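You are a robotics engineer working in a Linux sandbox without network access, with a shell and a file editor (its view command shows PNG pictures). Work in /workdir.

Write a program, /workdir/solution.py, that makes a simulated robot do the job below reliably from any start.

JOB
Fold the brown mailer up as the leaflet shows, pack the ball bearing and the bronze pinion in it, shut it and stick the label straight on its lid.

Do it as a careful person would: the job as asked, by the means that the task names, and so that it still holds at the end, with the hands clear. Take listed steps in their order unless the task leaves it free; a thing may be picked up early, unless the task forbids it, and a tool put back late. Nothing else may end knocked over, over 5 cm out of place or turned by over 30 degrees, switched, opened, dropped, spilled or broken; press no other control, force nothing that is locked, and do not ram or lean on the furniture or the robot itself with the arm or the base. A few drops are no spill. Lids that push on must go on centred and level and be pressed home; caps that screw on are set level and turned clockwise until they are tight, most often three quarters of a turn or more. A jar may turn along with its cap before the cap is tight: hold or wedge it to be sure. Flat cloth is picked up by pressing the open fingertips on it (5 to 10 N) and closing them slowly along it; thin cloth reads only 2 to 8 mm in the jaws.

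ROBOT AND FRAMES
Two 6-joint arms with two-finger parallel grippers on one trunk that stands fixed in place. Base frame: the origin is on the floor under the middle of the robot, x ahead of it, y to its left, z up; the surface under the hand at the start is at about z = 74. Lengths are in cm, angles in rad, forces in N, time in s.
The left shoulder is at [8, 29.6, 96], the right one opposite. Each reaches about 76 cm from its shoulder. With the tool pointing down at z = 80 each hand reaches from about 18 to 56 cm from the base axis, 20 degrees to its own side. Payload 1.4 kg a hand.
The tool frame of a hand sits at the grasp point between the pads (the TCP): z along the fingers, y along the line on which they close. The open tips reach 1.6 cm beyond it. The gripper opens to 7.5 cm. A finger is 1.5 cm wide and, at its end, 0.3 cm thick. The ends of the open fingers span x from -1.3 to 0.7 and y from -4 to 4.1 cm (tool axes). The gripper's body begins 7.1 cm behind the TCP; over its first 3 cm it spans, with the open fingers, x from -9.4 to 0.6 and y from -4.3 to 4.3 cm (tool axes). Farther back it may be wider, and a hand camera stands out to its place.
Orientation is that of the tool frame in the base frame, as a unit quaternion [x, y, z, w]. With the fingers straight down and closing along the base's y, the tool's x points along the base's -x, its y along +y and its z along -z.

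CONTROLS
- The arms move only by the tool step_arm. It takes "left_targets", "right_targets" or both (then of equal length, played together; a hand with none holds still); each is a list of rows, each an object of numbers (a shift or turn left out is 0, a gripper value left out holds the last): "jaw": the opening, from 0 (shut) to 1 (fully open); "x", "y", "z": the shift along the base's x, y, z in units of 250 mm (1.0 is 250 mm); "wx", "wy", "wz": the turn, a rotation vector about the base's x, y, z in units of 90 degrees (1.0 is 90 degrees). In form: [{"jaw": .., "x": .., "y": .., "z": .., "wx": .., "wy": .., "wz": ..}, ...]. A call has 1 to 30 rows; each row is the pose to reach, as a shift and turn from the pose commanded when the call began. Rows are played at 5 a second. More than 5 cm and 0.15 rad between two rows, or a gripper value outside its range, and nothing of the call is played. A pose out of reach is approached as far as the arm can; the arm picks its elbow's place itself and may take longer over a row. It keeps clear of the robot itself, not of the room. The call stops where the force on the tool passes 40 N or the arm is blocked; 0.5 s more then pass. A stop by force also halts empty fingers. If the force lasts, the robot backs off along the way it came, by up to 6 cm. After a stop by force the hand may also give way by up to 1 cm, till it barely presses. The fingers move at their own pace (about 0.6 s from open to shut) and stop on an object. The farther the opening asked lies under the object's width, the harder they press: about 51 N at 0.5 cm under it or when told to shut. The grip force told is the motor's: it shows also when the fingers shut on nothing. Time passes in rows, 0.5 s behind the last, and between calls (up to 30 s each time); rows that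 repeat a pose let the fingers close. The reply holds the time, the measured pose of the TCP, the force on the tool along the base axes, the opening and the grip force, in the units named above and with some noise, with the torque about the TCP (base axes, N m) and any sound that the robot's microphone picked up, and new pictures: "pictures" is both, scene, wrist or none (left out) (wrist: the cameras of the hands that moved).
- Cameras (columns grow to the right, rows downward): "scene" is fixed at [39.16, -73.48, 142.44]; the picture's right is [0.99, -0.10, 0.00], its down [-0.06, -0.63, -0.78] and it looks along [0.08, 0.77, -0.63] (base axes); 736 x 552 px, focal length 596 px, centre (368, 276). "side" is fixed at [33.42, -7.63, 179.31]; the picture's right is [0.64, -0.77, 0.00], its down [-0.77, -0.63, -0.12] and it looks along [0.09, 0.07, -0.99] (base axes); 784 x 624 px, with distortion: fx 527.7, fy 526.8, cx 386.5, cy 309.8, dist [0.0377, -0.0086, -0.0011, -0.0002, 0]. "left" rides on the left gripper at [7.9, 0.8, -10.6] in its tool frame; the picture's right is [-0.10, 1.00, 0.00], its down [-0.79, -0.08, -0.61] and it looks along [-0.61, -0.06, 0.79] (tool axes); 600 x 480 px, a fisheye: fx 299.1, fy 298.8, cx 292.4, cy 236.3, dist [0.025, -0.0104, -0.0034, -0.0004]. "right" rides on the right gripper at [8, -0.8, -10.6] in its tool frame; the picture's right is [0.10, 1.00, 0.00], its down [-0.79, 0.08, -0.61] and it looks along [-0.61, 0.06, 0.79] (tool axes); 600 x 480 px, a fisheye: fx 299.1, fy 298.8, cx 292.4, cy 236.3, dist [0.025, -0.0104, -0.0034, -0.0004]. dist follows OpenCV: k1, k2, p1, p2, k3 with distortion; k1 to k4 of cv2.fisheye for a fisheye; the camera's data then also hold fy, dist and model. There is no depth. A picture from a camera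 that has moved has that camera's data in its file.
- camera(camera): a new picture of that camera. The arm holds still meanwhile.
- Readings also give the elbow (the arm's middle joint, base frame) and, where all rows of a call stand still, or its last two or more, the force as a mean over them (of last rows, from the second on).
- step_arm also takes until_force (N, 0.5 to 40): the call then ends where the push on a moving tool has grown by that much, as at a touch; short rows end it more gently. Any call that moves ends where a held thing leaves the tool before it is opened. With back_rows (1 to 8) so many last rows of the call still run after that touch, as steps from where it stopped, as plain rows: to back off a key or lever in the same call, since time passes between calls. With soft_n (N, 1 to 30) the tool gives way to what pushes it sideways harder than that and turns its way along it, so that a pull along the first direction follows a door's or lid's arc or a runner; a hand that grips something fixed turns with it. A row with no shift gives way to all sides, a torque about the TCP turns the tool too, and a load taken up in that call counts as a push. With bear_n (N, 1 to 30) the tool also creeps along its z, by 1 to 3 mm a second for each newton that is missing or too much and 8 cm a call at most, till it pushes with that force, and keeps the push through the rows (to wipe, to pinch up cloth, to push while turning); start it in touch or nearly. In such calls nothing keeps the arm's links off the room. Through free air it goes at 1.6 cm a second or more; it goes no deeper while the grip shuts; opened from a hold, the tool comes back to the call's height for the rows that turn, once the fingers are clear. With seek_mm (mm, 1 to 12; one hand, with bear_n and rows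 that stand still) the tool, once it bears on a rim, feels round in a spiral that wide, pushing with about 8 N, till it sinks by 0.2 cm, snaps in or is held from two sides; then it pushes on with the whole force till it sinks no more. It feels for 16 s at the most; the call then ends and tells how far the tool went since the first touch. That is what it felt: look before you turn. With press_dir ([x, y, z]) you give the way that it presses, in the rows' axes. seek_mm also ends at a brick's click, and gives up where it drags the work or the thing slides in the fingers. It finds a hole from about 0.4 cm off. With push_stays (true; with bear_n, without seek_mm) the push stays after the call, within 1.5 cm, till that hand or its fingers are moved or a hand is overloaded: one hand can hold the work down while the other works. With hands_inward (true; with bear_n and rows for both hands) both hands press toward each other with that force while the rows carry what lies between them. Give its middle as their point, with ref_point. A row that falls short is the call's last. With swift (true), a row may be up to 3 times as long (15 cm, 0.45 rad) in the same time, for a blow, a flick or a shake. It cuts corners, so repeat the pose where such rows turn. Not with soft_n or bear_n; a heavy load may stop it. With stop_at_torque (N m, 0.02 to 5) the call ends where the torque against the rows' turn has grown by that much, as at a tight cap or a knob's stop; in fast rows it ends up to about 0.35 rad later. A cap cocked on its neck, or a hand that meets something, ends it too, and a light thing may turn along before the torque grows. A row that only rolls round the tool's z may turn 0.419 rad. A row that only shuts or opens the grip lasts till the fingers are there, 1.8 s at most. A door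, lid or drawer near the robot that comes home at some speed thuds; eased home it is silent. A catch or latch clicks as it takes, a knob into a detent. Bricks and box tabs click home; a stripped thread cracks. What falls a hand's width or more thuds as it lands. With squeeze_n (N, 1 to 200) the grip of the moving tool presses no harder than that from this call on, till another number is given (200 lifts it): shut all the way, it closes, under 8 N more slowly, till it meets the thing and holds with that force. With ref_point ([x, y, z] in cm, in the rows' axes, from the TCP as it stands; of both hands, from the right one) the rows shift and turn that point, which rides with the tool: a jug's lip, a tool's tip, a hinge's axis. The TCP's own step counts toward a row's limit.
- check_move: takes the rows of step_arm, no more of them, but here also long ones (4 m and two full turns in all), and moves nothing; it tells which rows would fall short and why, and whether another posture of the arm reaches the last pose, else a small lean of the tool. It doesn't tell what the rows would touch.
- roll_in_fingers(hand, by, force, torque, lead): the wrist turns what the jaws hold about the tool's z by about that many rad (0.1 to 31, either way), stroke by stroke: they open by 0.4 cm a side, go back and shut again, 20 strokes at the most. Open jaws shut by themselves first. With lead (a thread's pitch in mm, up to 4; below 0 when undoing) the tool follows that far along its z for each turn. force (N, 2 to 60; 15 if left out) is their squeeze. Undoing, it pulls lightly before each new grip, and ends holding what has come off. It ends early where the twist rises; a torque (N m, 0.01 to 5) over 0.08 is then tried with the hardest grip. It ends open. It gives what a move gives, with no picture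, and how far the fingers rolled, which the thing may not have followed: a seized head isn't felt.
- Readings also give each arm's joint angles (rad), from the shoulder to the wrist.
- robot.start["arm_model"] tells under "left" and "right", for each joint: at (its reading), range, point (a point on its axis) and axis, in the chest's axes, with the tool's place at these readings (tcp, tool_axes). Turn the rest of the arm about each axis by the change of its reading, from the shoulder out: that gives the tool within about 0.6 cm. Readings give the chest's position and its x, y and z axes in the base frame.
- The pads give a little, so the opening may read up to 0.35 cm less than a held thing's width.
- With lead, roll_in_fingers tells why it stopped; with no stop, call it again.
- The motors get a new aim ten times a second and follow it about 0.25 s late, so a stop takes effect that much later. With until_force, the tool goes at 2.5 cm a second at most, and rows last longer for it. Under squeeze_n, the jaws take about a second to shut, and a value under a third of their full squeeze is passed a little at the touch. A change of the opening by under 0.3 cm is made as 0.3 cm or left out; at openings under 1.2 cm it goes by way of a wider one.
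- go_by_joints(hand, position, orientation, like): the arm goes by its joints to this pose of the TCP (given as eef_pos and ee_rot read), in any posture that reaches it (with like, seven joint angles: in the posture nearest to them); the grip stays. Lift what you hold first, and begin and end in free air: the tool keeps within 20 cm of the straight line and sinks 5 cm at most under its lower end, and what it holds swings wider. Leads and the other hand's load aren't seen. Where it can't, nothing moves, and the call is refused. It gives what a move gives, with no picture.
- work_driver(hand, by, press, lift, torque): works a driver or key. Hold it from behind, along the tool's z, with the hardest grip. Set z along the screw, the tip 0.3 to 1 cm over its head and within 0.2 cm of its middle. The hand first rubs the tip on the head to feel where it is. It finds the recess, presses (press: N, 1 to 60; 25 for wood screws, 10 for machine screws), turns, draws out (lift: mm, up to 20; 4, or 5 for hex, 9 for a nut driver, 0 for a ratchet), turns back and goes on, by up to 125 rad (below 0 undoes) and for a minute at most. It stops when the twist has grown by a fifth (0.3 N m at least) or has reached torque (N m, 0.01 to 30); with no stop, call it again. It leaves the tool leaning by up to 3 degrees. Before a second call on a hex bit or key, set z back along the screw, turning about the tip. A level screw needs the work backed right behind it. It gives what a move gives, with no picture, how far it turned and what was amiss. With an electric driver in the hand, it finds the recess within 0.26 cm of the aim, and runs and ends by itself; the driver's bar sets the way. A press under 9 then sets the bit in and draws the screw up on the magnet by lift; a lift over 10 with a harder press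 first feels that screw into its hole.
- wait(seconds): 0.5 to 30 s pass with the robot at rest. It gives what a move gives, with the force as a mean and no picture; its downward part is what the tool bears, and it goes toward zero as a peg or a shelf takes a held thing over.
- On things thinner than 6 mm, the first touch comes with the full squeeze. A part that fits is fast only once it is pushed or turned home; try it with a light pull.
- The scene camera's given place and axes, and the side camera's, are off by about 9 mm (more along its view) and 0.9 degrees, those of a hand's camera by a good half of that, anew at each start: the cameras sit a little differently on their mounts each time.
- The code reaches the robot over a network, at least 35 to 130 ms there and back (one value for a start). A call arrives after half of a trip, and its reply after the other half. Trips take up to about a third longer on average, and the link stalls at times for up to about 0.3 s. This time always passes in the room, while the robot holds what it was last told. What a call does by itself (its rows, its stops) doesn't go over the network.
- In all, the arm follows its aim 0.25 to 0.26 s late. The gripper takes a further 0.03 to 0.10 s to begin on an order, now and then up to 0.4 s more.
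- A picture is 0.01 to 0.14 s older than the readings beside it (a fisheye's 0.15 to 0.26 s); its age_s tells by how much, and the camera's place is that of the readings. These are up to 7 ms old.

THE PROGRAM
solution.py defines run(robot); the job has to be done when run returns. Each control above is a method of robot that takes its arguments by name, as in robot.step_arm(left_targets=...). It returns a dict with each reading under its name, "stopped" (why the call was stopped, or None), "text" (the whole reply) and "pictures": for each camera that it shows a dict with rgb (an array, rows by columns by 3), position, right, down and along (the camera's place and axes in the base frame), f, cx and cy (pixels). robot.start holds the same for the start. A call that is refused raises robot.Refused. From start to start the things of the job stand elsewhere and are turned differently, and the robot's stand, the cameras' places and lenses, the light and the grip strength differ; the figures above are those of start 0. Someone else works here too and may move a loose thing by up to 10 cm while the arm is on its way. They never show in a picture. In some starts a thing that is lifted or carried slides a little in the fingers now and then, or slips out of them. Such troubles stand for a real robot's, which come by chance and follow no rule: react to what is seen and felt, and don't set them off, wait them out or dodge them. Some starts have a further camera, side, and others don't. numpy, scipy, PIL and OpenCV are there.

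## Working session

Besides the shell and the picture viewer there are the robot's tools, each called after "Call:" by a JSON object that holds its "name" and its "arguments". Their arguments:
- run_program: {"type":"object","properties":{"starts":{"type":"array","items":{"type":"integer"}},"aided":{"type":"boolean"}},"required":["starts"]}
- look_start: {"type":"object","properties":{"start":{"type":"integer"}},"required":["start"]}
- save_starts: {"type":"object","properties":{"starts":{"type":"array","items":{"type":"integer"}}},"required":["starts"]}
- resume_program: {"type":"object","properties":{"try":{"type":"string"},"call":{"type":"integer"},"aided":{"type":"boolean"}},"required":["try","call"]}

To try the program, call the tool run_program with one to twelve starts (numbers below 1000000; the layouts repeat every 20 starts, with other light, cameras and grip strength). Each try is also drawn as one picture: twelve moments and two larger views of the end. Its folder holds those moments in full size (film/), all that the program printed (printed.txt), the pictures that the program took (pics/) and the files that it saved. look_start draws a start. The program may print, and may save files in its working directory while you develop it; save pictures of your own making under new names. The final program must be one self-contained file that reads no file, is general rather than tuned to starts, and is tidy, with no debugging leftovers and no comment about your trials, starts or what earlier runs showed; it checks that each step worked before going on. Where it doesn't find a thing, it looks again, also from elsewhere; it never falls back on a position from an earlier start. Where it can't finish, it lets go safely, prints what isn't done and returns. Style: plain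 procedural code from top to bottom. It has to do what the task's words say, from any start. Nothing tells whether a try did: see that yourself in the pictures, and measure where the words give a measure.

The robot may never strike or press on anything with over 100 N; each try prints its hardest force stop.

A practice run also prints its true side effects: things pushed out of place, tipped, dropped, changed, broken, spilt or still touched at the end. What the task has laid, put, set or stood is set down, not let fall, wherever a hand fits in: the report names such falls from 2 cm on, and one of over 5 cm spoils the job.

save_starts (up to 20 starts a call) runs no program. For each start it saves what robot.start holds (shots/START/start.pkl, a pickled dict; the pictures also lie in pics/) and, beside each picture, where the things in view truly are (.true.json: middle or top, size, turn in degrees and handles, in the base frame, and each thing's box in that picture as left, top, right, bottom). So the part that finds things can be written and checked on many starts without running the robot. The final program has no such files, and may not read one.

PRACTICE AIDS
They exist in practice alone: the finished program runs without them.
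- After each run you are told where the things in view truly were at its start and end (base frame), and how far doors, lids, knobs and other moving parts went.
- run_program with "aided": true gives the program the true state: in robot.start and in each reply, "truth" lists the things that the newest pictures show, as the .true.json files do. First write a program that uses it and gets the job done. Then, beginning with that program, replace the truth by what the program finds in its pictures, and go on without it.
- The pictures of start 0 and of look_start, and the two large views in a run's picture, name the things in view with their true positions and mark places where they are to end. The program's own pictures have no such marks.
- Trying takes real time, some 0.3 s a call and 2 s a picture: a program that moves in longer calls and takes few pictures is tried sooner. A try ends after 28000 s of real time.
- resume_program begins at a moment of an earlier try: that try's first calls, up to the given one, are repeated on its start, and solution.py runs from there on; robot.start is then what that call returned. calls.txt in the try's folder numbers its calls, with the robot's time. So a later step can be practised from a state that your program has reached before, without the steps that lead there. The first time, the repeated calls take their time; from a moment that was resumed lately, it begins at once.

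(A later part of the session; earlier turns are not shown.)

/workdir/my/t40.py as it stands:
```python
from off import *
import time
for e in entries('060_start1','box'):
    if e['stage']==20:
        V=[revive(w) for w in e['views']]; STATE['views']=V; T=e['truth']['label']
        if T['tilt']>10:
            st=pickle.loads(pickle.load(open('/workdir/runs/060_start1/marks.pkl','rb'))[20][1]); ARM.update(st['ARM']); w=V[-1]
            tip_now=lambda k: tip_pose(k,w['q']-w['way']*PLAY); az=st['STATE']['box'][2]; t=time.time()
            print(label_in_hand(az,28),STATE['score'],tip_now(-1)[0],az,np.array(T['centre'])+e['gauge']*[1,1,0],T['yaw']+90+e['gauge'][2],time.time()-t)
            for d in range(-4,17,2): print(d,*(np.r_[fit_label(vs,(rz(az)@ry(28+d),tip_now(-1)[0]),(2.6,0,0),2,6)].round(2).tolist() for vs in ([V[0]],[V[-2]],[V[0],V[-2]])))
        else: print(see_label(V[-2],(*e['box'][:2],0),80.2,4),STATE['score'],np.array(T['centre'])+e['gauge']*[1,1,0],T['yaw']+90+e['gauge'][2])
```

```bash
cd /workdir/my && cat p3.py
```

```text
# ---------------------------------------------------------------- folding

PRESSER = aimed(-90, 38, -90)
FRONT_GRIP = astride(87, 38)
EAR_GRIP = aimed(0, 32)
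WALL_GRIP = aimed(0, 25)
EARS = np.array([0.7, 9, 1.3])
WALL = np.array([-1, 9, 2.5])


def down(force):
    return np.array([0, 0, -force])


def both(path, **options):
    move(path(1), path(-1), **options)


def touch(k, point, R, force):
    """A hand's way gently down onto a surface, to press on it there."""
    return ([spot(k, np.add(point, (0, 0, up)), R) for up in (2.4, 0.9, 0.4, 0.2)]
            + [spot(k, point, R, force=down(share)) for share in (1, 3, force)])


def parked(k):
    side = [[1, 0, 0], [0, k, 0], [0, 0, 1]]
    return goal(k, (35, 2 + 28 * k, TABLE + 20), side @ aimed(-20, 15) @ side, 1)


def survey():
    """Finds the blank and looks at it from the arms' working postures, to calibrate on it."""
    postures = [
        ((-2, 8, 16), aimed(-20, 20)), ((0, 9, 5), WALL_GRIP), ((2.5, 9, 6), aimed(0, 50)),
        ((6, 8, 13), aimed(-10, 65)), ((8, 8, 13), aimed(-50, 60)), ((4, 8, 12), aimed(-90, 58)),
        ((-2, 14, 11), rx(-45) @ WALL_GRIP), ((0, 2, 8), aimed(-40, 25)), ((2, 8, 6), aimed(-40, 50, -45)),
        ((1.3, 1.5, 6), PRESSER), ((20, 7, 10), aimed(-76, 54, -75)), ((2, 2, 14), aimed(-118, 32, -78)),
        ((0, 9, 6), aimed(-75, 20, -75)), ((-2, 8, 14), aimed(-30, 20)), ((-6, 4, 7), FRONT_GRIP),
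        ((-10, 4.5, 7), astride(60)), ((-3, 3, 9), astride(42, 35)), ((4, 3, 16), astride(108, 58)),
        ((6, 0, 19), astride(90, 38)), ((13, 0, 13), astride(12, 36)), ((0, 2, 10), astride(28)),
        ((6, 10, 12), rz(-50) @ astride(28)), ((6, 10, 12), rz(-50) @ astride(50)), ((-2, 8, 16), aimed(-20, 20))]
    names = [name for name in ('scene', 'side') if name in STATE['robot'].start['pictures']]
    STATE.update(box=WORKPLACE, cameras={}, folds={})
    both(parked)
    box = search([look(name) for name in names], WORKPLACE, {}, [(2.5, 8, 10, 8), (.8, 3, 3, 3), (.3, 2, 1, 2)])
    views = []
    for k in HAND:
        for point, R in postures:
            move(spot(k, point, R, 1), hold=1)
            views.append(look(k))
        move(parked(k))
    require(calibrate(views, [look(name) for name in names], box), 'the flat mailer is not to be made out')
    STATE['edge'] = table_edge(views)


def drag_to_edge():
    """Slides the blank under two fingertips till its front wall overhangs the table's edge."""
    target, R, press = np.array([STATE['edge'] + 9.3, 4, 0]), aimed(-75, 20, -75), 9
    for _ in range(4):
        both(lambda k: spot(k, (0, 9, 5), R))
        locate()
        if np.all(np.abs(STATE['box'] - target) < [0.5, 1, 2.5]):
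            return
        both(lambda k: [spot(k, (0, 9, 5), R)] + touch(k, (0, 9, 0), R, press), hold=1)
        starts = {k: spot(k, (0, 9, 0), R) for k in HAND}
        STATE['box'] = target

        def slide(k):
            end = spot(k, (0, 9, 0), R)
            way = end['tip'] - starts[k]['tip']
            force = 0.55 * press * way / np.linalg.norm(way) + down(press)
            return [goal(k, point['tip'], point['R'], force=force) for point in (starts[k], end)]

        both(slide, step=0.6, hold=1)
        both(lambda k: spot(k, (0, 9, 0), R))
    raise RuntimeError('the blank does not slide to the edge')


def let_up(u, v, height, R=PRESSER):
    return [spot(-1, (u, v, 0.3), R), spot(-1, (u, v, height), R)]


def under_front(u, z=-1.5):
    return spot(1, (u, 4.5, z), astride(60), 1, -1)


def get_under_front(u):
    """The right hand holds the blank down at u, and a left finger goes under its overhanging edge."""
    move(under_front(-12.6, 8), [spot(-1, (u, 1.5, z), PRESSER) for z in (9, 2.5)])
    move(touch(-1, (u, 1.5, 0.1), PRESSER, 26))
    move([under_front(-12.6), under_front(-11.2)])


def crease_back():
    """Lifts the blank by its front edge against the held back wall, so that the lid stays off the table."""
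    def lift(angle, effort=1):
        c, s = cs(angle)
        force = effort * np.interp(angle, [0, 8], [1.5, 2]) * np.array([s, 0, c]) + 1.3 * np.array([c, 0, -s])
        return spot(1, (5.9 - 17.7 * c, 4.5, 17.7 * s) + 2 * astride(60)[:, 2], astride(60), 1, -1, force)

    drag_to_edge()
    get_under_front(9.5)
    move([lift(angle) for angle in range(0, 56, 5)], hold=1)
    move([lift(angle, 0.3) for angle in range(50, -1, -5)] + [under_front(-11.4)], hold=1)
    move([under_front(-13), under_front(-13, 8)], let_up(9.5, 1.5, 9))
    confirm({'back': 15})


def fold_front():
    """Folds the front wall over flat, from where it springs back to upright."""
    def sweep(angle, effort=1):
        c, s = cs(angle)
        R = astride(np.interp(angle, [60, 120], [60, 80]), np.interp(angle, [20, 55], [0, 28]))
        push = np.interp(angle, [0, 10, 60, 120], [3, 5, 5.5, 4.5]) * np.array([s, 0, c])
        inward = np.interp(angle, [0, 40, 90, 130, 180], [2, 0, 0, 2, 0]) * np.array([c, 0, -s])
        point = ((-5.9 - 6.1 * c, 4.5, 6.1 * s) + astride(60)[:, 2] * (1.8 - angle / 120) if angle < 60 else
                 (-5.9 - 4.8 * c - 0.3 * s, 4.5, 4.8 * s + 0.15 - 0.3 * c))
        return spot(1, point, R, 1, -1, effort * (push + inward))

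    get_under_front(1.3)
    move([sweep(angle) for angle in range(0, 181, 5)])
    move(sweep(180, 3.5), hold=3)
    move([sweep(angle, 0) for angle in range(170, 69, -10)] + [spot(1, (-9, 4.5, 9), astride(85, 25))])
    move(spot(1, (-5, 12, 14), astride(80, 25)), let_up(1.3, 1.5, 10))
    STATE['folds'].update({'left front ear': -38, 'right front ear': -38})
    confirm({'front': 87})


def fold_back():
    """Raises the back wall by the lid and overbends it, while the right hand holds its side flap."""
    def sweep(angle, effort=1, radius=None, slide=0, offset=0):
        c, s = cs(angle)
        normal, outward = np.array([-s, 0, c]), np.array([c, 0, s])
        R = aimed(*blend(angle, [13, 45, 75, 100, 112, 148, 160],
                         [(-66, 56, -75), (-76, 54, -75), (-88, 44, -72), (-105, 34, -72), (-118, 32, -78),
                          (-125, 22, -80), (-120, 15, -80)]))
        r, v, depth, gap = ((radius, np.interp(radius, [5, 15], [-2, 2]), 0, 0.4) if radius else
                            blend(angle, [75, 95, 120], [(19.3, 7.7, 2.2, .8), (18.5, 5, 0, .5), (15, 2, 0, .4)]))
        force = (normal - slide * outward) * effort * np.interp(angle, [10, 30, 130, 160], [10, 22, 28, 45]) / r
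        return spot(1, (5.9, v, 0.15) + r * outward + depth * R[:, 2] - gap * normal + offset, R, force=force)

    holder = aimed(-25, 25, -25)
    move([spot(1, (-2, 14, 14), aimed(-40, 30, 20)), sweep(13, 0, offset=(0, 4, 5))],
         spot(-1, (1, 19, 9), holder))
    move(sweep(13, 0, offset=(0, 4, -1.4)), touch(-1, (1, 19, 0.1), holder, 25))
    move(sweep(13, 0, offset=(0, 0, -1.4)))
    move([sweep(angle) for angle in range(15, 121, 5)])
    move([sweep(122, 1, radius, 0.6) for radius in np.arange(14.5, 4.4, -1)], hold=1)
    move([sweep(angle, 1, 4.5) for angle in range(125, 163, 3)])
    move(sweep(164, 2.5, 4.5), hold=2)
    move([sweep(angle, 0.3, 4.5) for angle in range(155, 119, -5)]
         + [sweep(angle, 0, radius) for angle, radius in ((115, 8), (110, 12), (100, 16), (90, 18))]
         + [sweep(80, 0), sweep(75, 0), spot(1, (11, 12, 20), aimed(-80, 35, -70))])
    move(let_up(1, 19, 8, holder))
    STATE['folds'].update({'left back ear': -17, 'right back ear': -17})
    confirm({'back': 85})


def on_front(k, z=3, jaw=0, force=0):
    return spot(k, (-6.1, 4, z), FRONT_GRIP, jaw, force=down(force))


def hold_front(k):
    move([spot(k, (-4, 14, 13), aimed(-10, 20, 50), 0.6), on_front(k, 9, 0.6), on_front(k, 3, 0.6)])
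    move(on_front(k), hold=4)
    move(on_front(k, force=12))
    require(0.08 < reading(k, 'width') < 0.45, 'the front wall is not in the jaws')


def release_front(k):
    move(on_front(k))
    move(on_front(k, 3, 0.5), hold=3)
    move([spot(k, (-6.1, 7.5, 8.5), FRONT_GRIP, 0.5), spot(k, (-4, 16, 14), FRONT_GRIP, 0.5)])


def fold_back_ear(k):
    def sweep(angle, effort=1):
        c, s = cs(angle)
        R = aimed(*blend(angle, [-30, 0, 30, 55, 80, 105, 135, 163],
                         [(-110, 35, -85), (-88, 42, -70), (-70, 50, -60), (-55, 50, -55), (-40, 50, -45),
                          (-25, 50, -30), (-25, 50, -30), (-12, 48, -25)]))
        force = np.array([-c, -s, 0]) * effort * np.interp(angle, [-30, 30, 160], [0, 1.2, 2])
        return spot(k, (6.05 - 4.4 * s + 0.5 * c, 9 + 4.4 * c + 0.5 * s, 1.6), R, force=force)

    move([spot(k, point, aimed(-105, 30, -85)) for point in ((11, 16, 12), (11.5, 13, 1.6))])
    move([sweep(angle) for angle in range(-30, 61, 10)])
    move([sweep(angle) for angle in (*range(70, 161, 10), 164)], hold=1)
    move([sweep(angle, 0) for angle in range(150, 59, -15)] + [spot(k, (1, 14, 9), aimed(-40, 35, -20))])


def fold_front_ear(k):
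    """One finger sweeps the ear round, and then the jaws squeeze it flat on the front wall."""
    R = astride(88, 35)

    def sweep(u, v, force=(0, 0, 0)):
        return spot(k, (u, v, 3.2), R, max(0, u + 7) / 7.5, 1, force)

    move([spot(k, (-10.5, 10, 9), R), sweep(-10.5, 10)])
    move([sweep(-9, 11, (1, 1, 0)), sweep(-7, 12, (1.5, 0, 0)), sweep(-5, 12, (1.5, 0, 0)),
          sweep(-3.3, 11.3, (1, -1, 0)), sweep(-2.7, 9.5, (0, -1.5, 0)), sweep(-2.7, 6, (-0.5, -1.5, 0))],
         step=0.7, hold=1)
    move([sweep(-4.5, 6), spot(k, (-5.55, 6, 3.2), R, 0.19)], step=0.5, hold=3)
    move([sweep(-4.5, 6), sweep(-2.7, 6), sweep(-2.7, 9), sweep(-2.7, 11)], step=1, hold=1)
    move([spot(k, (-2.7, 11, 9), R, 0.55, 1), spot(k, (-4, 16, 14), FRONT_GRIP, 0.6)])


def fold_ears(k):
    """Folds in both ears of one side while the other hand holds the front wall."""
    hold_front(-k)
    fold_back_ear(k)
    fold_front_ear(k)
    release_front(-k)
    STATE['folds']['back'] = 71
    confirm({f'{HAND[k]} back ear': 87, f'{HAND[k]} front ear': 87})


def hold_ears():
    """The right hand pulls the back wall upright by its ear and then grips both ears together."""
    R, pull = aimed(0, 40), (-1, 0, -5)
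    hold_front(1)
    move([spot(-1, (0, 10, 10), R, 0.5), spot(-1, (3.6, 9.2, 4), R, 0.5)])
    move(spot(-1, (3.6, 9.2, 4), R), hold=5, squeeze_n=12)
    move([spot(-1, (2.6, 9, 3), R, force=(-0.7, 0, -1)), spot(-1, (1.8, 9, 1.8), R, force=pull)], step=0.5, hold=1)
    move(spot(-1, (1.8, 9, 1.8), R, 0.3, force=pull), hold=3)
    move(spot(-1, EARS, EAR_GRIP, 0.3))
    move(spot(-1, EARS, EAR_GRIP), hold=5, squeeze_n=200)
    release_front(1)
    require(0.08 < reading(-1, 'width') < 0.8, 'the ears are not in the jaws')
    locate({'back': 83})
    require(STATE['angles']['back'] > 81, 'the back wall does not stand upright')


def roll_wall(k, held, grip):
    """Raises a side wall and rolls it over the ears, while the other hand holds the far side."""
    def leaning(lean):
        return rx(-lean) @ WALL_GRIP

    def rise(angle):
        c, s = cs(angle)
        r, depth, gap = blend(angle, [45, 75], [(12.7, 2, 0.9), (11, 0, 0.45)])
        normal = np.array([0, -s, c])
        point = -1.5, 9.33 + r * c, 0.4 + r * s
        return spot(k, point + depth * leaning(45)[:, 2] - gap * normal, leaning(45),
                    force=normal * np.interp(angle, [0, 90], [8, 19]) / r)

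    def roll(angle):
        (c, s), (half_c, half_s) = cs(angle), cs(angle / 2)
        point = np.array([-1.5, 9.33 - 0.67 * half_s - 4.5 * s + 0.25 * c, 6.25 + 0.67 * half_c + 4.5 * c + 0.25 * s])
        lean = np.interp(angle, [0, 60, 110, 155], [45, 30, 22, 0])
        width = (np.interp(angle, [70, 100], [10.6, 9.5]) - point[1]) / cs(lean)[0]
        force = blend(angle, range(0, 181, 30), [(0, -3, 0), (0, -3, -1.7), (0, -2.2, -3.2), (0, -1.5, -4),
                                                 (0, -2, -3.3), (0, -3, -2), (0, -3, 0)])
        return spot(k, point, leaning(lean), max(0, width) / 7.5, -1, force)

    move(spot(-k, held + [0, 0, 1], grip))
    STATE['box'] = np.array([STATE['edge'] + 10.2, 7 - 3.5 * k, 0])
    move([spot(k, (-1.5, 24, 12), leaning(30)), spot(k, (-1.5, 25, 1.2), leaning(45))],
         spot(-k, held + [0, 0, 1.3], rx(-6) @ grip))
    move(spot(k, (-1.5, 20.3, 1), leaning(45)))
    move([rise(angle) for angle in (12, 15, 20)], spot(-k, held + [0, 0, 0.9], grip))
    move([rise(angle) for angle in range(25, 91, 5)], hold=1)
    move(spot(-k, held + [0, 0, 0.2], grip), hold=1)
    move([roll(angle) for angle in range(0, 91, 6)], hold=1)
    move([roll(angle) for angle in range(95, 156, 5)], hold=1)
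    STATE['sounds'] = ''
    move(spot(k, (-1.5, 7.9, 0.5), WALL_GRIP, 0.42, force=down(5)), step=0.5, hold=2)
    move(spot(k, (-1.5, 8.6, 0.5), WALL_GRIP, force=down(1)), hold=4, squeeze_n=200)
    locate({f'{HAND[k]} {name}': angle for name, angle in (('outer wall', 90), ('wall top', 75), ('inner wall', 105))})


def latch_wall(k):
    """Presses the rolled wall down with the palm while the jaws hold it lightly, till its tabs click."""
    R = aimed(0, 50)

    def palm(z, jaw, force):
        return spot(k, (4, 8.9, z), R, jaw, 0, down(force), np.cross(R @ [0.5, 0, -8.3], down(force)))

    move(spot(k, (-1.5, 8.9, 0.8), WALL_GRIP, 0.19), hold=2)
    move([spot(k, (0.5, 8.9, 2), aimed(0, 35), 0.19), palm(2.1, 0.19, 0), palm(1.5, 0.19, 4)], hold=1)
    for force in (18, 23, 27):
        move(palm(1.5, 0, 4), hold=6, squeeze_n=6)
        move(palm(1.4, 0, force / 2), hold=2)
        move(palm(1.3, 0, force), hold=2)
        move(palm(1.3, 0.19, force), hold=3)
        move(palm(1.5, 0.19, 4), squeeze_n=200)
        if STATE['sounds'].count('click') >= 2:
            break
    move(palm(2.3, 0.25, 0))
    require('click' in STATE['sounds'], 'the tabs do not click')
    folds = {'wall top': 90, 'inner wall': 89, 'front ear': 90, 'back ear': 90}
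    locate({'back': 88, 'front': 88, **{f'{HAND[k]} {name}': angle for name, angle in folds.items()}})


def above_wall(k):
    return [spot(k, (-1, 9, 9), WALL_GRIP, 0.3), spot(k, (-3, 16, 13), WALL_GRIP, 0.3)]


def grip_wall(k):
    move(spot(k, WALL, WALL_GRIP, 0.3))
    move(spot(k, WALL, WALL_GRIP), hold=4, squeeze_n=200)
    require(0.6 < reading(k, 'width') < 1.1, 'the side wall is not in the jaws')


def fold_left_wall():
    roll_wall(1, EARS, EAR_GRIP)
    latch_wall(1)
    move(spot(1, WALL, WALL_GRIP, 0.3), spot(-1, EARS, EAR_GRIP, 0.3), hold=3)
    both(above_wall)
    locate()


def hold_left_wall():
    move(above_wall(1)[::-1])
    grip_wall(1)
    locate()


def fold_right_wall():
    """Rolls and latches the wall, then carries the box from the table's edge to where it is packed."""
    roll_wall(-1, WALL, WALL_GRIP)
    latch_wall(-1)
    grip_wall(-1)
    lifted = WALL + [0, 0, 0.7]
    both(lambda k: spot(k, lifted, WALL_GRIP))
    STATE['box'] = PACKING_PLACE
    both(lambda k: [spot(k, lifted, WALL_GRIP), spot(k, WALL, WALL_GRIP, force=down(1))], step=1.5, hold=1)
    both(lambda k: spot(k, WALL, WALL_GRIP, 0.3), hold=2)
    both(lambda k: above_wall(k)[:1] + [spot(k, (-6, 20, 15), WALL_GRIP, 1)])
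    locate()
```

```bash
cd /workdir/my && cat p4.py p4b.py p5.py
```

```text
# ---------------------------------------------------------------- packing and shutting

def find_part(name):
    """Looks for a part in the box, on its board, and then round about."""
    over_box = in_box((-5, 0, 13))
    for point in (over_box, (44, 34, 89), (40, 24, 89), (48, 38, 89), (36, 38, 89), (48, 26, 89)):
        move([spot(1, (-5, 19, 13), aimed(0, 5), 1)] * bool((point[1] > 20) != (tip_now(1)[0][1] > 20))
             + [goal(1, point, aimed(0, 5), 1)], hold=1)
        centre = see_part(name, look(1), np.add(point, (4, 0, 0)), 14)
        if centre is not None:
            return centre
    raise RuntimeError(f'the {name} is not to be seen')


def holds(name):
    return abs(reading(1, 'width') - PARTS[name]['diameter']) < 0.6


def take_part(name, centre, tilt):
    """Looks at a part once more from close by and, if it still lies there, grips and lifts it."""
    R = aimed(np.degrees(np.arctan2(centre[1] - 29.6, centre[0] - 8)), tilt)
    move([goal(1, centre + [0, 0, 9], R, 1), goal(1, centre + [0, 0, 4], R, 1)], hold=1)
    seen = see_part(name, look(1), centre, 2)
    if seen is not None:
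        grasp = seen - [0, 0, 0.4]
        move([goal(1, grasp + [0, 0, 3], R, 1), goal(1, grasp, R, 1)], step=1, hold=1)
        move(goal(1, grasp, R), hold=3, squeeze_n=200)
        move(goal(1, grasp + [0, 0, 2.5], R, 1 - holds(name), -down(PARTS[name]['weight'])))
    return holds(name)


def put_part(name, u, v, tilt):
    """Carries a part low over the table, lifts it over the wall and sets it on the box's floor."""
    R, force, jaw = aimed(0, tilt), -down(PARTS[name]['weight']), (PARTS[name]['diameter'] + 0.6) / 7.5
    for point in ((u - 1.5, 19, 4.5), (u - 1.5, 17, 8.5), (u - 1, v, 8.5)):
        move(spot(1, point, R, force=force))
        if not holds(name):
            return
    move([spot(1, (u, v, 1.5), R, force=force), spot(1, (u, v, 0.7), R, force=down(2))], step=1, hold=1)
    move(spot(1, (u, v, 0.7), R, jaw), hold=3)
    move([spot(1, (u - 0.3, 0.8 * v, 4), R, jaw), spot(1, (u - 1.5, 0.8 * v, 9), R, jaw)], step=2)


def pack(name, u, v, tilt):
    for _ in range(6):
        centre = find_part(name)
        locate()
        if np.all(np.abs(rz(-STATE['box'][2]) @ (centre - in_box((0, 0, 0)))) < [5, 8, 3]):
            return
        if take_part(name, centre, tilt):
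            put_part(name, u, v, tilt)
        move(goal(1, [*tip_now(1)[0][:2], TABLE + 11], tip_now(1)[1], 1))
    raise RuntimeError(f'the {name} does not get into the box')


def by_wing(k, v, ahead, angle, **more):
    """A way point half way up the open lid, so far ahead of it, with the jaws set for a wing at this angle."""
    return spot(k, (6.11 - ahead, v, 12.4), aimed(angle - 90, 58 + angle / 11), **more)


def crease_wings():
    """Both hands pinch the lid's wings and turn them forward."""
    def pinch(k, angle, radius, jaw=0, twist=0):
        c, s = cs(angle)
        return by_wing(k, 8.23 + radius * c, radius * s, angle, jaw=jaw, torque=(0, 0, twist))

    both(lambda k: [spot(k, (0, 20, 17), aimed(-45, 40), 0.5), pinch(k, 0, 8, 0.5), pinch(k, 0, 2, 0.5)])
    both(lambda k: pinch(k, 0, 2), hold=4, squeeze_n=200)
    both(lambda k: [pinch(k, angle, 2, 0, min(angle, 15)) for angle in range(10, 91, 10)], hold=2)
    both(lambda k: [pinch(k, angle, 2) for angle in range(80, 39, -10)] + [pinch(k, 40, 2, 0.3)], hold=2)
    both(lambda k: [pinch(k, 40, 7, 0.3), pinch(k, 0, 7)])
    STATE['folds']['lid'] = 0
    confirm({'left wing': 42, 'right wing': 42})


def fold_wings():
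    """A finger of each hand sweeps a wing round, and then the jaws squeeze it flat on the lid."""
    def sweep(k, angle, effort=1):
        c, s = cs(angle)
        r = np.interp(angle, [90, 150], [3.4, 2.6])
        ahead = r * s - 0.3 * c
        force = np.array([-max(c, 0), -s, 0]) * effort * np.interp(angle, [45, 95], [0, 11]) / r
        return by_wing(k, 8.23 + r * c + 0.3 * s, ahead, 0, jaw=max(0, ahead + 0.8) / 7.5, finger=-1, force=force)

    both(lambda k: [by_wing(k, 15.2, 0, 0)] + [sweep(k, angle) for angle in range(0, 91, 10)], hold=1)
    both(lambda k: [sweep(k, angle) for angle in range(100, 141, 10)], hold=1)
    both(lambda k: [sweep(k, 155, 0.5), by_wing(k, 5.63, 0.3, 0, jaw=0.07)], hold=4)
    both(lambda k: [sweep(k, angle, 0) for angle in range(150, 69, -20)], hold=1)
    both(lambda k: [by_wing(k, 15, 3, 0, jaw=0.55, finger=-1), spot(k, (2, 20, 18), aimed(-45, 40))])
    confirm({'left wing': 93, 'right wing': 93})


def on_tuck(opening, bend, radius, v, outside):
    """A point by the tuck flap, with the lid open and the flap bent by these angles."""
    (lid_c, lid_s), (c, s) = cs(opening), cs(opening - bend)
    return np.array([5.9 - 11.44 * lid_c - radius * c + outside * s, v, 6.2 + 11.44 * lid_s + radius * s + outside * c])


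def fold_tuck():
    """The right hand bends the tuck flap while it leans the lid back; the left holds the box down."""
    def pinch(opening, bend, jaw=0, effort=0, radius=2):
        c, s = cs(opening)
        return spot(-1, on_tuck(opening, bend, radius, 0, 0), astride(opening - bend, 36), jaw, 0,
                    3.2 * effort * np.array([s, 0, c]), (0, -20 * effort, 0))

    def holder(point, force=0):
        return spot(1, point, astride(65, 52), force=down(force))

    move([spot(-1, (2, 16, 24), astride(80, 45), 0.5), spot(-1, on_tuck(91, 0, 4, 11, 0), astride(91, 50), 0.5),
          spot(-1, on_tuck(91, 0, 2.5, 4, 0), astride(91, 45), 0.5), pinch(91, 0, 0.5)],
         [holder((-3, 14, 12)), holder((-2.5, 7.3, 8)), holder((-2.5, 7.3, 5.9))])
    move(pinch(91, 0), holder((-2.5, 7.3, 5.9), 15), hold=5)
    require(0.08 < reading(-1, 'width') < 0.45, 'the tuck flap is not in the jaws')
    move([pinch(91 + 59 * part, 142 * part, 0, min(1, 8 * part)) for part in np.linspace(0.05, 1, 20)], hold=2)
    move([pinch(150 - 65 * part, 142 - 67 * part, 0, 1 - 1.3 * part) for part in np.linspace(0.1, 1, 10)], hold=1)
    move(pinch(88, 74, 0.35), hold=2)
    move([pinch(88, 74, 0.35, 0, 7), spot(-1, (-4, 16, 20), astride(50, 45))],
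         [holder((-2.5, 7.3, 5.9)), holder((-3, 12, 10))])
    STATE['folds']['lid'] = -8
    confirm({'tuck': 73})


def close_lid():
    """The left jaws straddle the lid's corner, keep the flap bent, guide it in and press the lid home."""
    def straddle(opening, bend, gap=0, force=(0, 0, 0)):
        pitch = min(opening, 88) + 22
        across, normal = (np.array([s, 0, c]) for c, s in (cs(pitch), cs(opening)))
        point = on_tuck(opening, bend, 3.7, 3, 0.14)
        width = (0.14 + gap - (point - on_tuck(opening, 0, 0, 3, 0)) @ normal) / (across @ normal)
        return spot(1, point + across * width / 2, astride(pitch, np.interp(pitch, [60, 110], [35, 58])),
                    min(1, width / 7.5), 0, force)

    def bending(bend):
        opening = np.interp(bend, [85, 124], [rest, 88])
        c, s = cs(opening - bend)
        force = np.interp(bend, [72, 142], [0, 19]) * np.interp(bend, [100, 124], [1, 0.3]) / 3.7
        return straddle(opening, bend, np.interp(bend, [80, 124], [2, 0]), -force * np.array([s, 0, c]))

    def lowering(opening):
        c, s = cs(opening)
        return straddle(opening, 124, 0, np.interp(opening, [40, 80], [0.5, 2]) * np.array([c, 0, -s])
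                        - np.interp(opening, [70, 88], [1.75, 0]) * np.array([s, 0, c]))

    def pressing(opening, force, width=6.5, pitch=88):
        return spot(1, on_tuck(opening, 0, -3.4, 3, 0.14), astride(pitch, 35), width / 7.5, 1, down(force))

    rest = np.clip(180 - STATE['angles']['back'] - STATE['angles']['lid'], 85, 105)
    move([spot(1, (-2, 16, 21), astride(90, 55), 0.7), straddle(rest, 45, 2.5), straddle(rest, 60, 2.2)])
    move([bending(bend) for bend in range(70, 125, 6)], hold=2)
    move([lowering(opening) for opening in range(84, 17, -4)], hold=1)
    move([pressing(19, 3, 3.6, 55), pressing(17, 3, 4, 65), pressing(15, 3, 4.8, 75), pressing(13, 3, 6.5, 86)], hold=1)
    move([pressing(opening, 4) for opening in (10, 7, 4, 0)], hold=1)
    move(pressing(0, 10), hold=2)
    move([pressing(5, 0), pressing(20, 0)])
    move([spot(1, point, astride(85, 35), 0.9) for point in ((-4, 8, 16), (-4, 16, 18))])
    confirm({'lid': 91})
    STATE['folds']['tuck'] = 88


# ---------------------------------------------------------------- labelling

LID = 6.2
LABEL_PLACE = np.array([-0.3, -2.1, LID])


def turn_box(target):
    """Slides the shut box to a new pose, clamped between the two hands."""
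    R = aimed(-40, 35, -40)

    def clamp(k, v, z=2.5, force=0):
        return spot(k, (0, v, z), R, force=(0, -force, 0))

    both(lambda k: [clamp(k, 15, 12), clamp(k, 11.5), clamp(k, 9.6), clamp(k, 9.6, force=4)], step=2, hold=1)
    start, paths = STATE['box'], {1: [], -1: []}
    for part in np.linspace(0.1, 1, 10):
        STATE['box'] = start + (target - start) * part
        for k in HAND:
            paths[k].append(clamp(k, 9.6, force=4))
    both(paths.get, hold=1)
    both(lambda k: [clamp(k, 9.6), clamp(k, 11.5), clamp(k, 15, 12)], step=2)
    locate()


def over_feeder():
    """Looks for the label from above its feeder, and then from round about."""
    for point in ((45, -30, 92), (44, -24, 93), (42, -37, 93), (38, -30, 95)):
        move(goal(-1, point, aimed(0, 5), 1), hold=1)
        found = see_label(look(-1), (point[0] + 2, point[1], 0), FEEDER, 12)
        if found:
            return found
    raise RuntimeError('the label is not to be seen')


def peel_label():
    """Pinches the label's free end between level jaws and draws it up off the feeder."""
    move(spot(-1, (-3, 22, 17), WALL_GRIP, 1))
    centre, heading = over_feeder()
    STATE['roll'] = 90 if heading > 3 else -90
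    if STATE['roll'] > 0:
        move(spot(-1, (-3, 22, 17), WALL_GRIP))
        turn_box(np.array([43.5, 1, 22]))
        move(spot(-1, (-3, 22, 17), WALL_GRIP, 1))
        centre, heading = over_feeder()

    def at(ahead, up, jaw=0):
        return goal(-1, centre + rz(heading) @ [ahead, 0, up], aimed(heading, 47, STATE['roll']), jaw)

    move([at(-4, 9, 0.3), at(-5, 3, 0.3)], hold=1)
    centre, heading = see_label(look(-1), (*centre[:2], heading), FEEDER, 2)
    move([at(-4.8, 0, 0.3), at(-2.6, 0, 0.3)], step=1, hold=1)
    move(at(-2.6, 0), hold=4)
    move([at(-2.4, 1.5), at(-1.8, 3)], step=0.5, hold=1)
    move([at(-0.5, 5), at(0, 9)], step=0.7, hold=1)


def stick_label():
    """Lays the label's far end on the lid, holds it with the left fingertips, lets go and presses it on."""
    def at(ahead, up, jaw=0, pitch=28):
        azimuth = STATE['box'][2] - held[2]
        tip = in_box(LABEL_PLACE + [ahead, 0, up]) - rz(azimuth) @ [*held[:2], 0]
        return goal(-1, tip, aimed(azimuth, 90 - pitch, STATE['roll']), jaw)

    def dab(ahead, left=0, up=0.2, force=0):
        return spot(1, LABEL_PLACE + [ahead, left, up], astride(95, 55), force=down(force))

    lookout, held = spot(1, (4, 3, 16), aimed(-75, 15), 1), np.array([2.6, 0, 0])
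    move([at(0.6, 10), at(0.4, 5.5)], lookout, hold=1)
    azimuth = STATE['box'][2]
    locate()
    held = label_in_hand(azimuth, 28)
    require(held is not None, 'the label is not in the jaws')
    move([at(0.8, 4.5), at(0.8, 3.2), at(0.3, 2), at(0, 0.7)], step=0.6, hold=1)
    move([spot(1, point, astride(95, 55)) for point in ((5, 8, 15), (4, 4, 10))] + [dab(2.8, 0, 1.4), dab(2.8, force=6)],
         hold=2)
    move(at(0, 0.7, 0.15), hold=3)
    move([at(-1.4, 0.8, 0.15), at(-3.9, 1, 0.15), at(-4.4, 4, 0.15, 32)], step=0.6)
    move(dab(2.8, 0, 1.4), goal(-1, in_box((-6, -20, 17)), aimed(STATE['box'][2], 40, STATE['roll']), 0.3))
    for left in (0, 1.9, -1.9):
        for ahead in (2.9, 1, -1, -2.9):
            move([dab(ahead, left, 1.4), dab(ahead, left, force=6), dab(ahead, left, force=6), dab(ahead, left, 1.4)])
    move([spot(1, (0, 6, 13), astride(95, 55)), lookout], hold=1)
    locate()
    found = see_label(STATE['views'][-2], (*in_box(LABEL_PLACE)[:2], STATE['box'][2]), TABLE + LID, 3)
    move(parked(1))
    require(found and abs(found[1] - STATE['box'][2]) < 6, 'the label does not lie straight on the lid')
# ---------------------------------------------------------------- the job

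WORKPLACE = np.array([40, 2, 0.0])
PACKING_PLACE = np.array([41, 3.5, 0.0])
# What each step does, how often it is tried, and its function with its arguments.
STEPS = [
    ('find the mailer', 3, survey),
    ('crease the back wall', 3, crease_back),
    ('fold the front wall', 3, fold_front),
    ('fold the back wall', 3, fold_back),
    ('fold the left ears', 3, fold_ears, 1),
    ('fold the right ears', 3, fold_ears, -1),
    ('hold the ears', 4, hold_ears),
    ('fold the left wall', 1, fold_left_wall),
    ('hold the left wall', 3, hold_left_wall),
    ('fold the right wall', 1, fold_right_wall),
    ('pack the ball bearing', 2, pack, 'ball bearing', 1.9, 2.3, 42),
    ('pack the bronze pinion', 2, pack, 'bronze pinion', -1.6, -2.3, 23),
    ('crease the wings', 3, crease_wings),
    ('fold the wings', 3, fold_wings),
    ('fold the tuck flap', 3, fold_tuck),
    ('shut the lid', 3, close_lid),
    ('peel the label', 3, peel_label),
    ('stick the label on', 1, stick_label)]


def let_go():
    """Each hand sets down what it carries, opens a little, draws back along its fingers and parks."""
    for k in HAND:
        tip, R = tip_now(k)
        if reading(k, 'width') > 3 and reading(k, 'grip_force') > 10:
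            move(goal(k, [*tip[:2], TABLE + 0.4], R), step=1, until_force=10)
            tip, R = tip_now(k)
        jaw = min(1, reading(k, 'width') / 7.5 + 0.15)
        move(goal(k, tip, R, jaw), hold=3, squeeze_n=200)
        clear = tip - 5 * R[:, 2] + [0, 0, 2]
        move([goal(k, point, R, jaw) for point in (clear, [*clear[:2], max(clear[2], TABLE + 13)])] + [parked(k)])


def attempt(step, *arguments):
    """Runs a step; returns what went wrong, or None."""
    try:
        step(*arguments)
    except (RuntimeError, STATE['robot'].Refused) as trouble:
        return str(trouble)
    return None


def prepare(robot):
    STATE.update(robot=robot, reply=robot.start, sounds='')
    for k in HAND:
        load_arm(robot.start, k)


def run(robot):
    prepare(robot)
    for index, (name, tries, *step) in enumerate(STEPS):
        for _ in range(tries):
            trouble = attempt(*step)
            if not trouble:
                break
            print(f'Could not {name}: {trouble}.')
            attempt(let_go)
            if index:
                attempt(locate)
        else:
            print('Not done:', ', '.join(left[0] for left in STEPS[index:]))
            return
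```

```bash
cd /workdir/my && cat dev.py dev_extra.py mk.py off.py show.sh ed.py dryall.sh
```

```text
# ================================================================ development harness
import pickle, time, os
np.set_printoptions(precision=1, suppress=True, linewidth=200)
DEV = dict(calls=0, truth={}, log=[], gauge=np.zeros(3), stage=0)
SHORT = {'front wall': 'front', 'back wall': 'back', 'tuck flap': 'tuck', 'left lid wing': 'left wing', 'right lid wing': 'right wing'}
def abbr(n): return ''.join(w[0] for w in n.split()) if ' ' in n else n[:2].upper()
class Spy:
    def __init__(s, r): s.r = r; s.start = r.start; s.Refused = r.Refused; s.note(r.start)
    def note(s, r):
        for t in r.get('truth', []): DEV['truth'][t['name']] = t
    def __getattr__(s, n):
        def f(**k):
            DEV['calls'] += 1
            if n == 'step_arm' and FILM and FILM[0] <= DEV['stage'] <= FILM[1]: k['pictures'] = FILM[3] if len(FILM) > 3 else 'scene'
            r = getattr(s.r, n)(**k); s.note(r)
            if n == 'step_arm':
                odd = [f'{a}: {v}'[:260] for a, v in r.items() if isinstance(v, str) and a != 'text' and 'stop' not in a[:4] or a == 'stopped' and v]
                line = f"{DEV['calls']} " + ' '.join(f"{h[0]} F{np.array(r[h + '_force']).round().astype(int)} w{r[h + '_width']} g{r[h + '_grip_force']:.0f}" for h in HAND.values() if h + '_targets' in k) + ' '.join([''] + odd)
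                if 'pictures' in k:
                    STATE['reply'] = r; b = true_box()
                    for kk, h in HAND.items():
                        if h + '_targets' in k:
                            p, R = tip_now(kk); line += f" {h[0]}tip{rz(-b[2]) @ (p - [b[0], b[1], TABLE])} z{(rz(-b[2]) @ R)[:, 2] * 57}".replace('. ', ' ')
                    line += ' ' + true_text()
                DEV['full'].write(line + '\n')
            return r
        return f
def true_box():
    m = DEV['truth'].get('brown mailer')
    return m and np.array([*m['centre'][:2], (m['yaw'] + 270) % 360 - 180.]) + DEV['gauge']
def true_folds(): return {SHORT.get(n[13:], n[13:]): t['now'] for n, t in DEV['truth'].items() if 'now' in t and SHORT.get(n[13:], n[13:]) in PANELS}
def true_text():
    if not DEV['truth']: return ''
    old = DEV.setdefault('shown', {}); new = {n: a for n, a in true_folds().items() if abs(a - old.get(n, 0)) > (.9 if FILM else 2)}; old.update(new)
    return f"{true_box()} t{DEV['truth']['brown mailer']['tilt']} " + ' '.join(f'{abbr(n)}={a:.0f}' for n, a in new.items())
def say(*a): print(*a, file=DEV['full']); DEV['full'].flush()
def record(kind, views, **more):
    DEV['log'].append(dict(kind=kind, stage=DEV['stage'], calls=DEV['calls'], truth=dict(DEV['truth']), gauge=DEV['gauge'], **more,
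        views=[{k: v for k, v in w.items() if k not in ('rgb', 'red', 'yellow', 'warm', 'table', 'card', 'trust')} for w in views]))
_make_view = make_view
def make_view(picture): return dict(_make_view(picture), jpg=cv2.imencode('.png', picture['rgb'])[1])
_look = look
def look(camera):
    v = _look(camera); DEV.setdefault('recent', []).append(v); del DEV['recent'][:-6]; return v
_calibrate = calibrate
def calibrate(*a):
    ok = _calibrate(*a)
    if DEV['truth']: DEV['gauge'] = np.zeros(3); DEV['gauge'] = STATE['box'] - true_box()
    say('calibrated', ok, STATE['box'], 'gauge', DEV['gauge'], list(STATE['cameras']), ARM[1]['errors'], ARM[-1]['errors']); return ok
_locate = locate
def locate(*a, **k):
    before = STATE['box']; DEV['recent'] = []
    try: return _locate(*a, **k)
    finally:
        record('box', DEV['recent'], before=before, folds=dict(STATE['folds']), box=STATE['box'])
        text = f"  @{DEV['calls']} box {STATE['box']} moved {STATE['box'] - before} n{STATE.get('matches', 0):.0f}"
        if DEV['truth']:
            error = STATE['box'] - true_box(); T = true_folds()
            text += f" ERR {error} " + true_text() + ' | ' + ' '.join(f'{abbr(n)}:{a:.0f}/{T.get(n, 0):.0f}' for n, a in STATE['angles'].items() if abs(a - T.get(n, 0)) > 4 and 'ear' not in n or (n, DEV['stage']) in (('back', 6), ('lid', 14), ('lid', 15)))
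            if CHEAT and np.abs(error[:2]).max() > .5: STATE['box'] = true_box(); text += ' CHEAT'
        else: text += ' '.join(f' {abbr(n)}:{a:.0f}' for n, a in STATE['angles'].items() if abs(a - STATE['folds'][n]) > 4)
        say(text)
def run(robot):
    DEV['full'] = open('full.txt', 'w'); spy = Spy(robot); marks = {}
    if RESUME:
        st = pickle.loads(RESUME); ARM.update(st['ARM']); STATE.update(st['STATE'], robot=spy, reply=robot.start); DEV.update(st['DEV'])
    else: prepare(spy)
    _steps = list(STEPS)
    def wrap(i, text, tries, step, *args):
        def f():
            if i < DEV['stage'] or i >= END: return
            DEV['stage'] = i; say('==', i, text, '@', DEV['calls'])
            marks[i if i not in marks else i + 100] = (DEV['calls'], pickle.dumps(dict(ARM=ARM, STATE={k: v for k, v in STATE.items() if k not in ('robot', 'reply', 'views')}, DEV={k: DEV[k] for k in ('calls', 'gauge', 'stage', 'truth')})))
            try: step(*args)
            except Exception as e: say('  FAILED', repr(e)); raise
        return text, tries, f
    STEPS[:] = [wrap(i, *s) for i, s in enumerate(_steps)]
    try: _run(spy)
    finally:
        STEPS[:] = _steps; say('END', true_text()); pickle.dump(marks, open('marks.pkl', 'wb')); pickle.dump(DEV['log'], open('log.pkl', 'wb'))
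_make_rows = make_rows
def make_rows(*a):
    rows, leads = _make_rows(*a)
    if FILM and FILM[0] <= DEV['stage'] <= FILM[1] and len(FILM) > 2 and len(leads) > FILM[2] + 2:
        n = sum(i <= leads[FILM[2] - 1] for i in leads); return {k: r[:n] for k, r in rows.items()}, leads[:n]
    return rows, leads
_see_part = see_part
def see_part(name, view, *a):
    c = _see_part(name, view, *a); record('part', [view], name=name, args=a); t = DEV['truth'].get(name)
    say(f"  @{DEV['calls']} {name[:6]} {c} s{STATE['score']:.2f}", *(['true', np.array(t['centre']) + DEV['gauge'] * [1, 1, 0]] if t else [])); return c
_see_label = see_label
def true_label():
    t = DEV['truth'].get('label'); return ['true', np.r_[np.array(t['centre']) + DEV['gauge'] * [1, 1, 0], t['yaw'] + 90 + DEV['gauge'][2]], 'tilt', t['tilt']] if t else []
def see_label(view, *a):
    c = _see_label(view, *a); record('label', [view], args=a)
    say(f"  @{DEV['calls']} label {c and np.r_[c[0], c[1]]} s{STATE['score']:.2f}", *true_label(), *(['inbox', rz(-STATE['box'][2]) @ (c[0] - in_box((0, 0, 0))), round(c[1] - STATE['box'][2], 1)] if c and a[1] < FEEDER else [])); return c
_label_in_hand = label_in_hand
def label_in_hand(*a):
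    c = _label_in_hand(*a); record('held', STATE['views'], args=a, tip=tip_now(-1)[0]); say(f"  @{DEV['calls']} held {c} s{STATE['score']:.2f} tip {tip_now(-1)[0]} az {a[0]:.1f}", *true_label()); return c
_confirm = confirm
def confirm(folds):
    before = {n: STATE['folds'].get(n, 0) for n in folds}
    try: _confirm(folds)
    finally:
        if 'views' in STATE: say('  gains', *(f"{abbr(n)}{np.array([coverage({n: a}) - coverage({}) for a in np.linspace(before[n], folds[n], 5)[:-1]]).round().astype(int)}" for n in folds))
"""mk.py [RUNDIR STAGE] [NAME=VALUE...] -> solution.py with harness;  mk.py final -> plain"""
import sys,glob,pickle
sys.path.insert(0,'/workdir/my'); from parts import source
a=[x for x in sys.argv[1:] if '=' not in x]; opts=[x for x in sys.argv[1:] if '=' in x]; s=source()
if a!=['final']:
    res=None
    if a:
        d=glob.glob(f'/workdir/runs/{a[0]}*')[0]; call,res=pickle.load(open(d+'/marks.pkl','rb'))[int(a[1])]; print('resume',d.split('/')[-1],'call',call)
    s+='\n_run = run; _prepare = prepare; CHEAT = 0; FILM = None; END = 99\n'+''.join(o+'\n' for o in opts)+'RESUME = %r\n'%res+open('/workdir/my/dev.py').read().replace('    else: prepare(spy)\n','    else: _prepare(spy)\n')+'def prepare(robot): pass\n'+open('/workdir/my/dev_extra.py').read()
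open('/workdir/solution.py','w').write(s); compile(s,'solution.py','exec'); print(len(source().splitlines()),'lines')
"""offline helpers: load logged views"""
import sys,pickle,glob; sys.path.insert(0,'/workdir/my'); from parts import source
exec(source()); np.set_printoptions(precision=1,suppress=True,linewidth=200)
SHORT={'front wall':'front','back wall':'back','tuck flap':'tuck','left lid wing':'left wing','right lid wing':'right wing'}
def abbr(n): return ''.join(w[0] for w in n.split()) if ' ' in n else n[:2].upper()
def revive(w):
    rgb=cv2.imdecode(w['jpg'],1); v=make_view(dict(w,rgb=rgb,position=w['p'],right=w['R'][:,0],down=w['R'][:,1],along=w['R'][:,2])); return dict(w,**v,raw=rgb)
def entries(pat,kind):
    for d in sorted(glob.glob(f'/workdir/runs/{pat}')):
        for e in pickle.load(open(d+'/log.pkl','rb')):
            if e['kind']==kind:
                e['run']=d.split('/')[-1]; e['T']={SHORT.get(n[13:],n[13:]):t['now'] for n,t in e['truth'].items() if 'now' in t}; yield e
#!/bin/sh
# show.sh RUN [FROM TO [all]]
for d in /workdir/runs/$1; do echo "## $d" | sed 's/.*runs.//'
awk -v a=${2:-0} -v b=${3:-99} -v all=${4:-0} '/^==/{s=$2; if(s>=a&&s<=b&&all!="0")print; next} s>=a&&s<=b&&(all!="0"||/@|stopped|heard|reach|END|^ /){print s": "$0}' $d/full.txt | sed 's/ moved [^]]*\]//; s/ [lr][fb]e:[0-9]*\/[0-9]*//g; s/  */ /g' | cut -c1-170; done
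def sub(f,a,b):
    s=open(f).read(); assert s.count(a)==1,(f,a,s.count(a)); open(f,'w').write(s.replace(a,b))
def cut(f,a,b,new):
    s=open(f).read(); i=s.index(a); j=s.index(b,i) if b else len(s); open(f,'w').write(s[:i]+new+s[j:])
seq 0 19 | xargs -P2 -I{} sh -c "python3 dry2.py {} \"$1\" 2>&1 | grep -v -E 'right table.*plate|^calls|peel the label right feeder 0.[3-9] [0-9]* f[mp]' | sed 's/^/{}: /'"
```

```bash
cd /workdir/my && sed -i 's/^from off import \*/from off import *\nimport off/; s/tip_now=lambda k: tip_pose/tip_now=off.tip_now=lambda k: tip_pose/' t40.py && python3 t40.py
```

```text
[ 2.6 -0.2  0.7] 1.3146521 [39.2  1.1 84.9] -1.240327426774174 [41.4  0.9 83.4] -1.5212792225917973 0.43006038665771484
-4 [2.08, -0.12, 1.5, 0.54] [2.4, 0.08, 6.3, 0.64] [2.32, 0.0, 4.5, 1.09]
-2 [2.16, -0.12, 2.3, 0.58] [2.4, 0.0, 4.5, 0.69] [2.36, -0.04, 3.8, 1.19]
0 [2.2, -0.16, 1.5, 0.62] [2.48, -0.08, 3.4, 0.74] [2.44, -0.12, 2.6, 1.26]
2 [2.24, -0.16, 1.6, 0.63] [2.64, -0.16, 1.1, 0.78] [2.6, -0.16, 0.7, 1.31]
4 [2.4, -0.16, 0.4, 0.61] [2.72, -0.24, 0.0, 0.78] [2.68, -0.2, -0.4, 1.29]
6 [2.48, -0.16, 0.4, 0.57] [2.84, -0.36, -1.5, 0.7] [2.76, -0.24, 0.1, 1.17]
8 [2.12, -0.16, -0.4, 0.57] [3.0, -0.44, -2.3, 0.62] [3.0, -0.32, -0.8, 1.02]
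10 [2.08, -0.16, -0.4, 0.57] [3.2, -0.56, -1.8, 0.54] [3.2, -0.36, -1.9, 0.89]
12 [2.16, -0.2, -1.1, 0.54] [3.44, -0.64, -3.7, 0.5] [3.52, -0.44, -3.8, 0.78]
14 [3.92, -0.24, -1.9, 0.49] [3.72, -0.68, -4.9, 0.51] [3.68, -0.28, 0.0, 0.76]
16 [1.8, -0.2, -1.5, 0.55] [3.76, -0.84, -8.3, 0.49] [2.48, -0.24, -0.4, 0.69]
(array([41.6,  0.9, 80.2]), np.float64(-1.9)) 0.77945673 [41.5  1.  80.2] -1.5212792225917973
```

```bash
cd /workdir/my && python3 mk.py
```

```text
1317 lines
```

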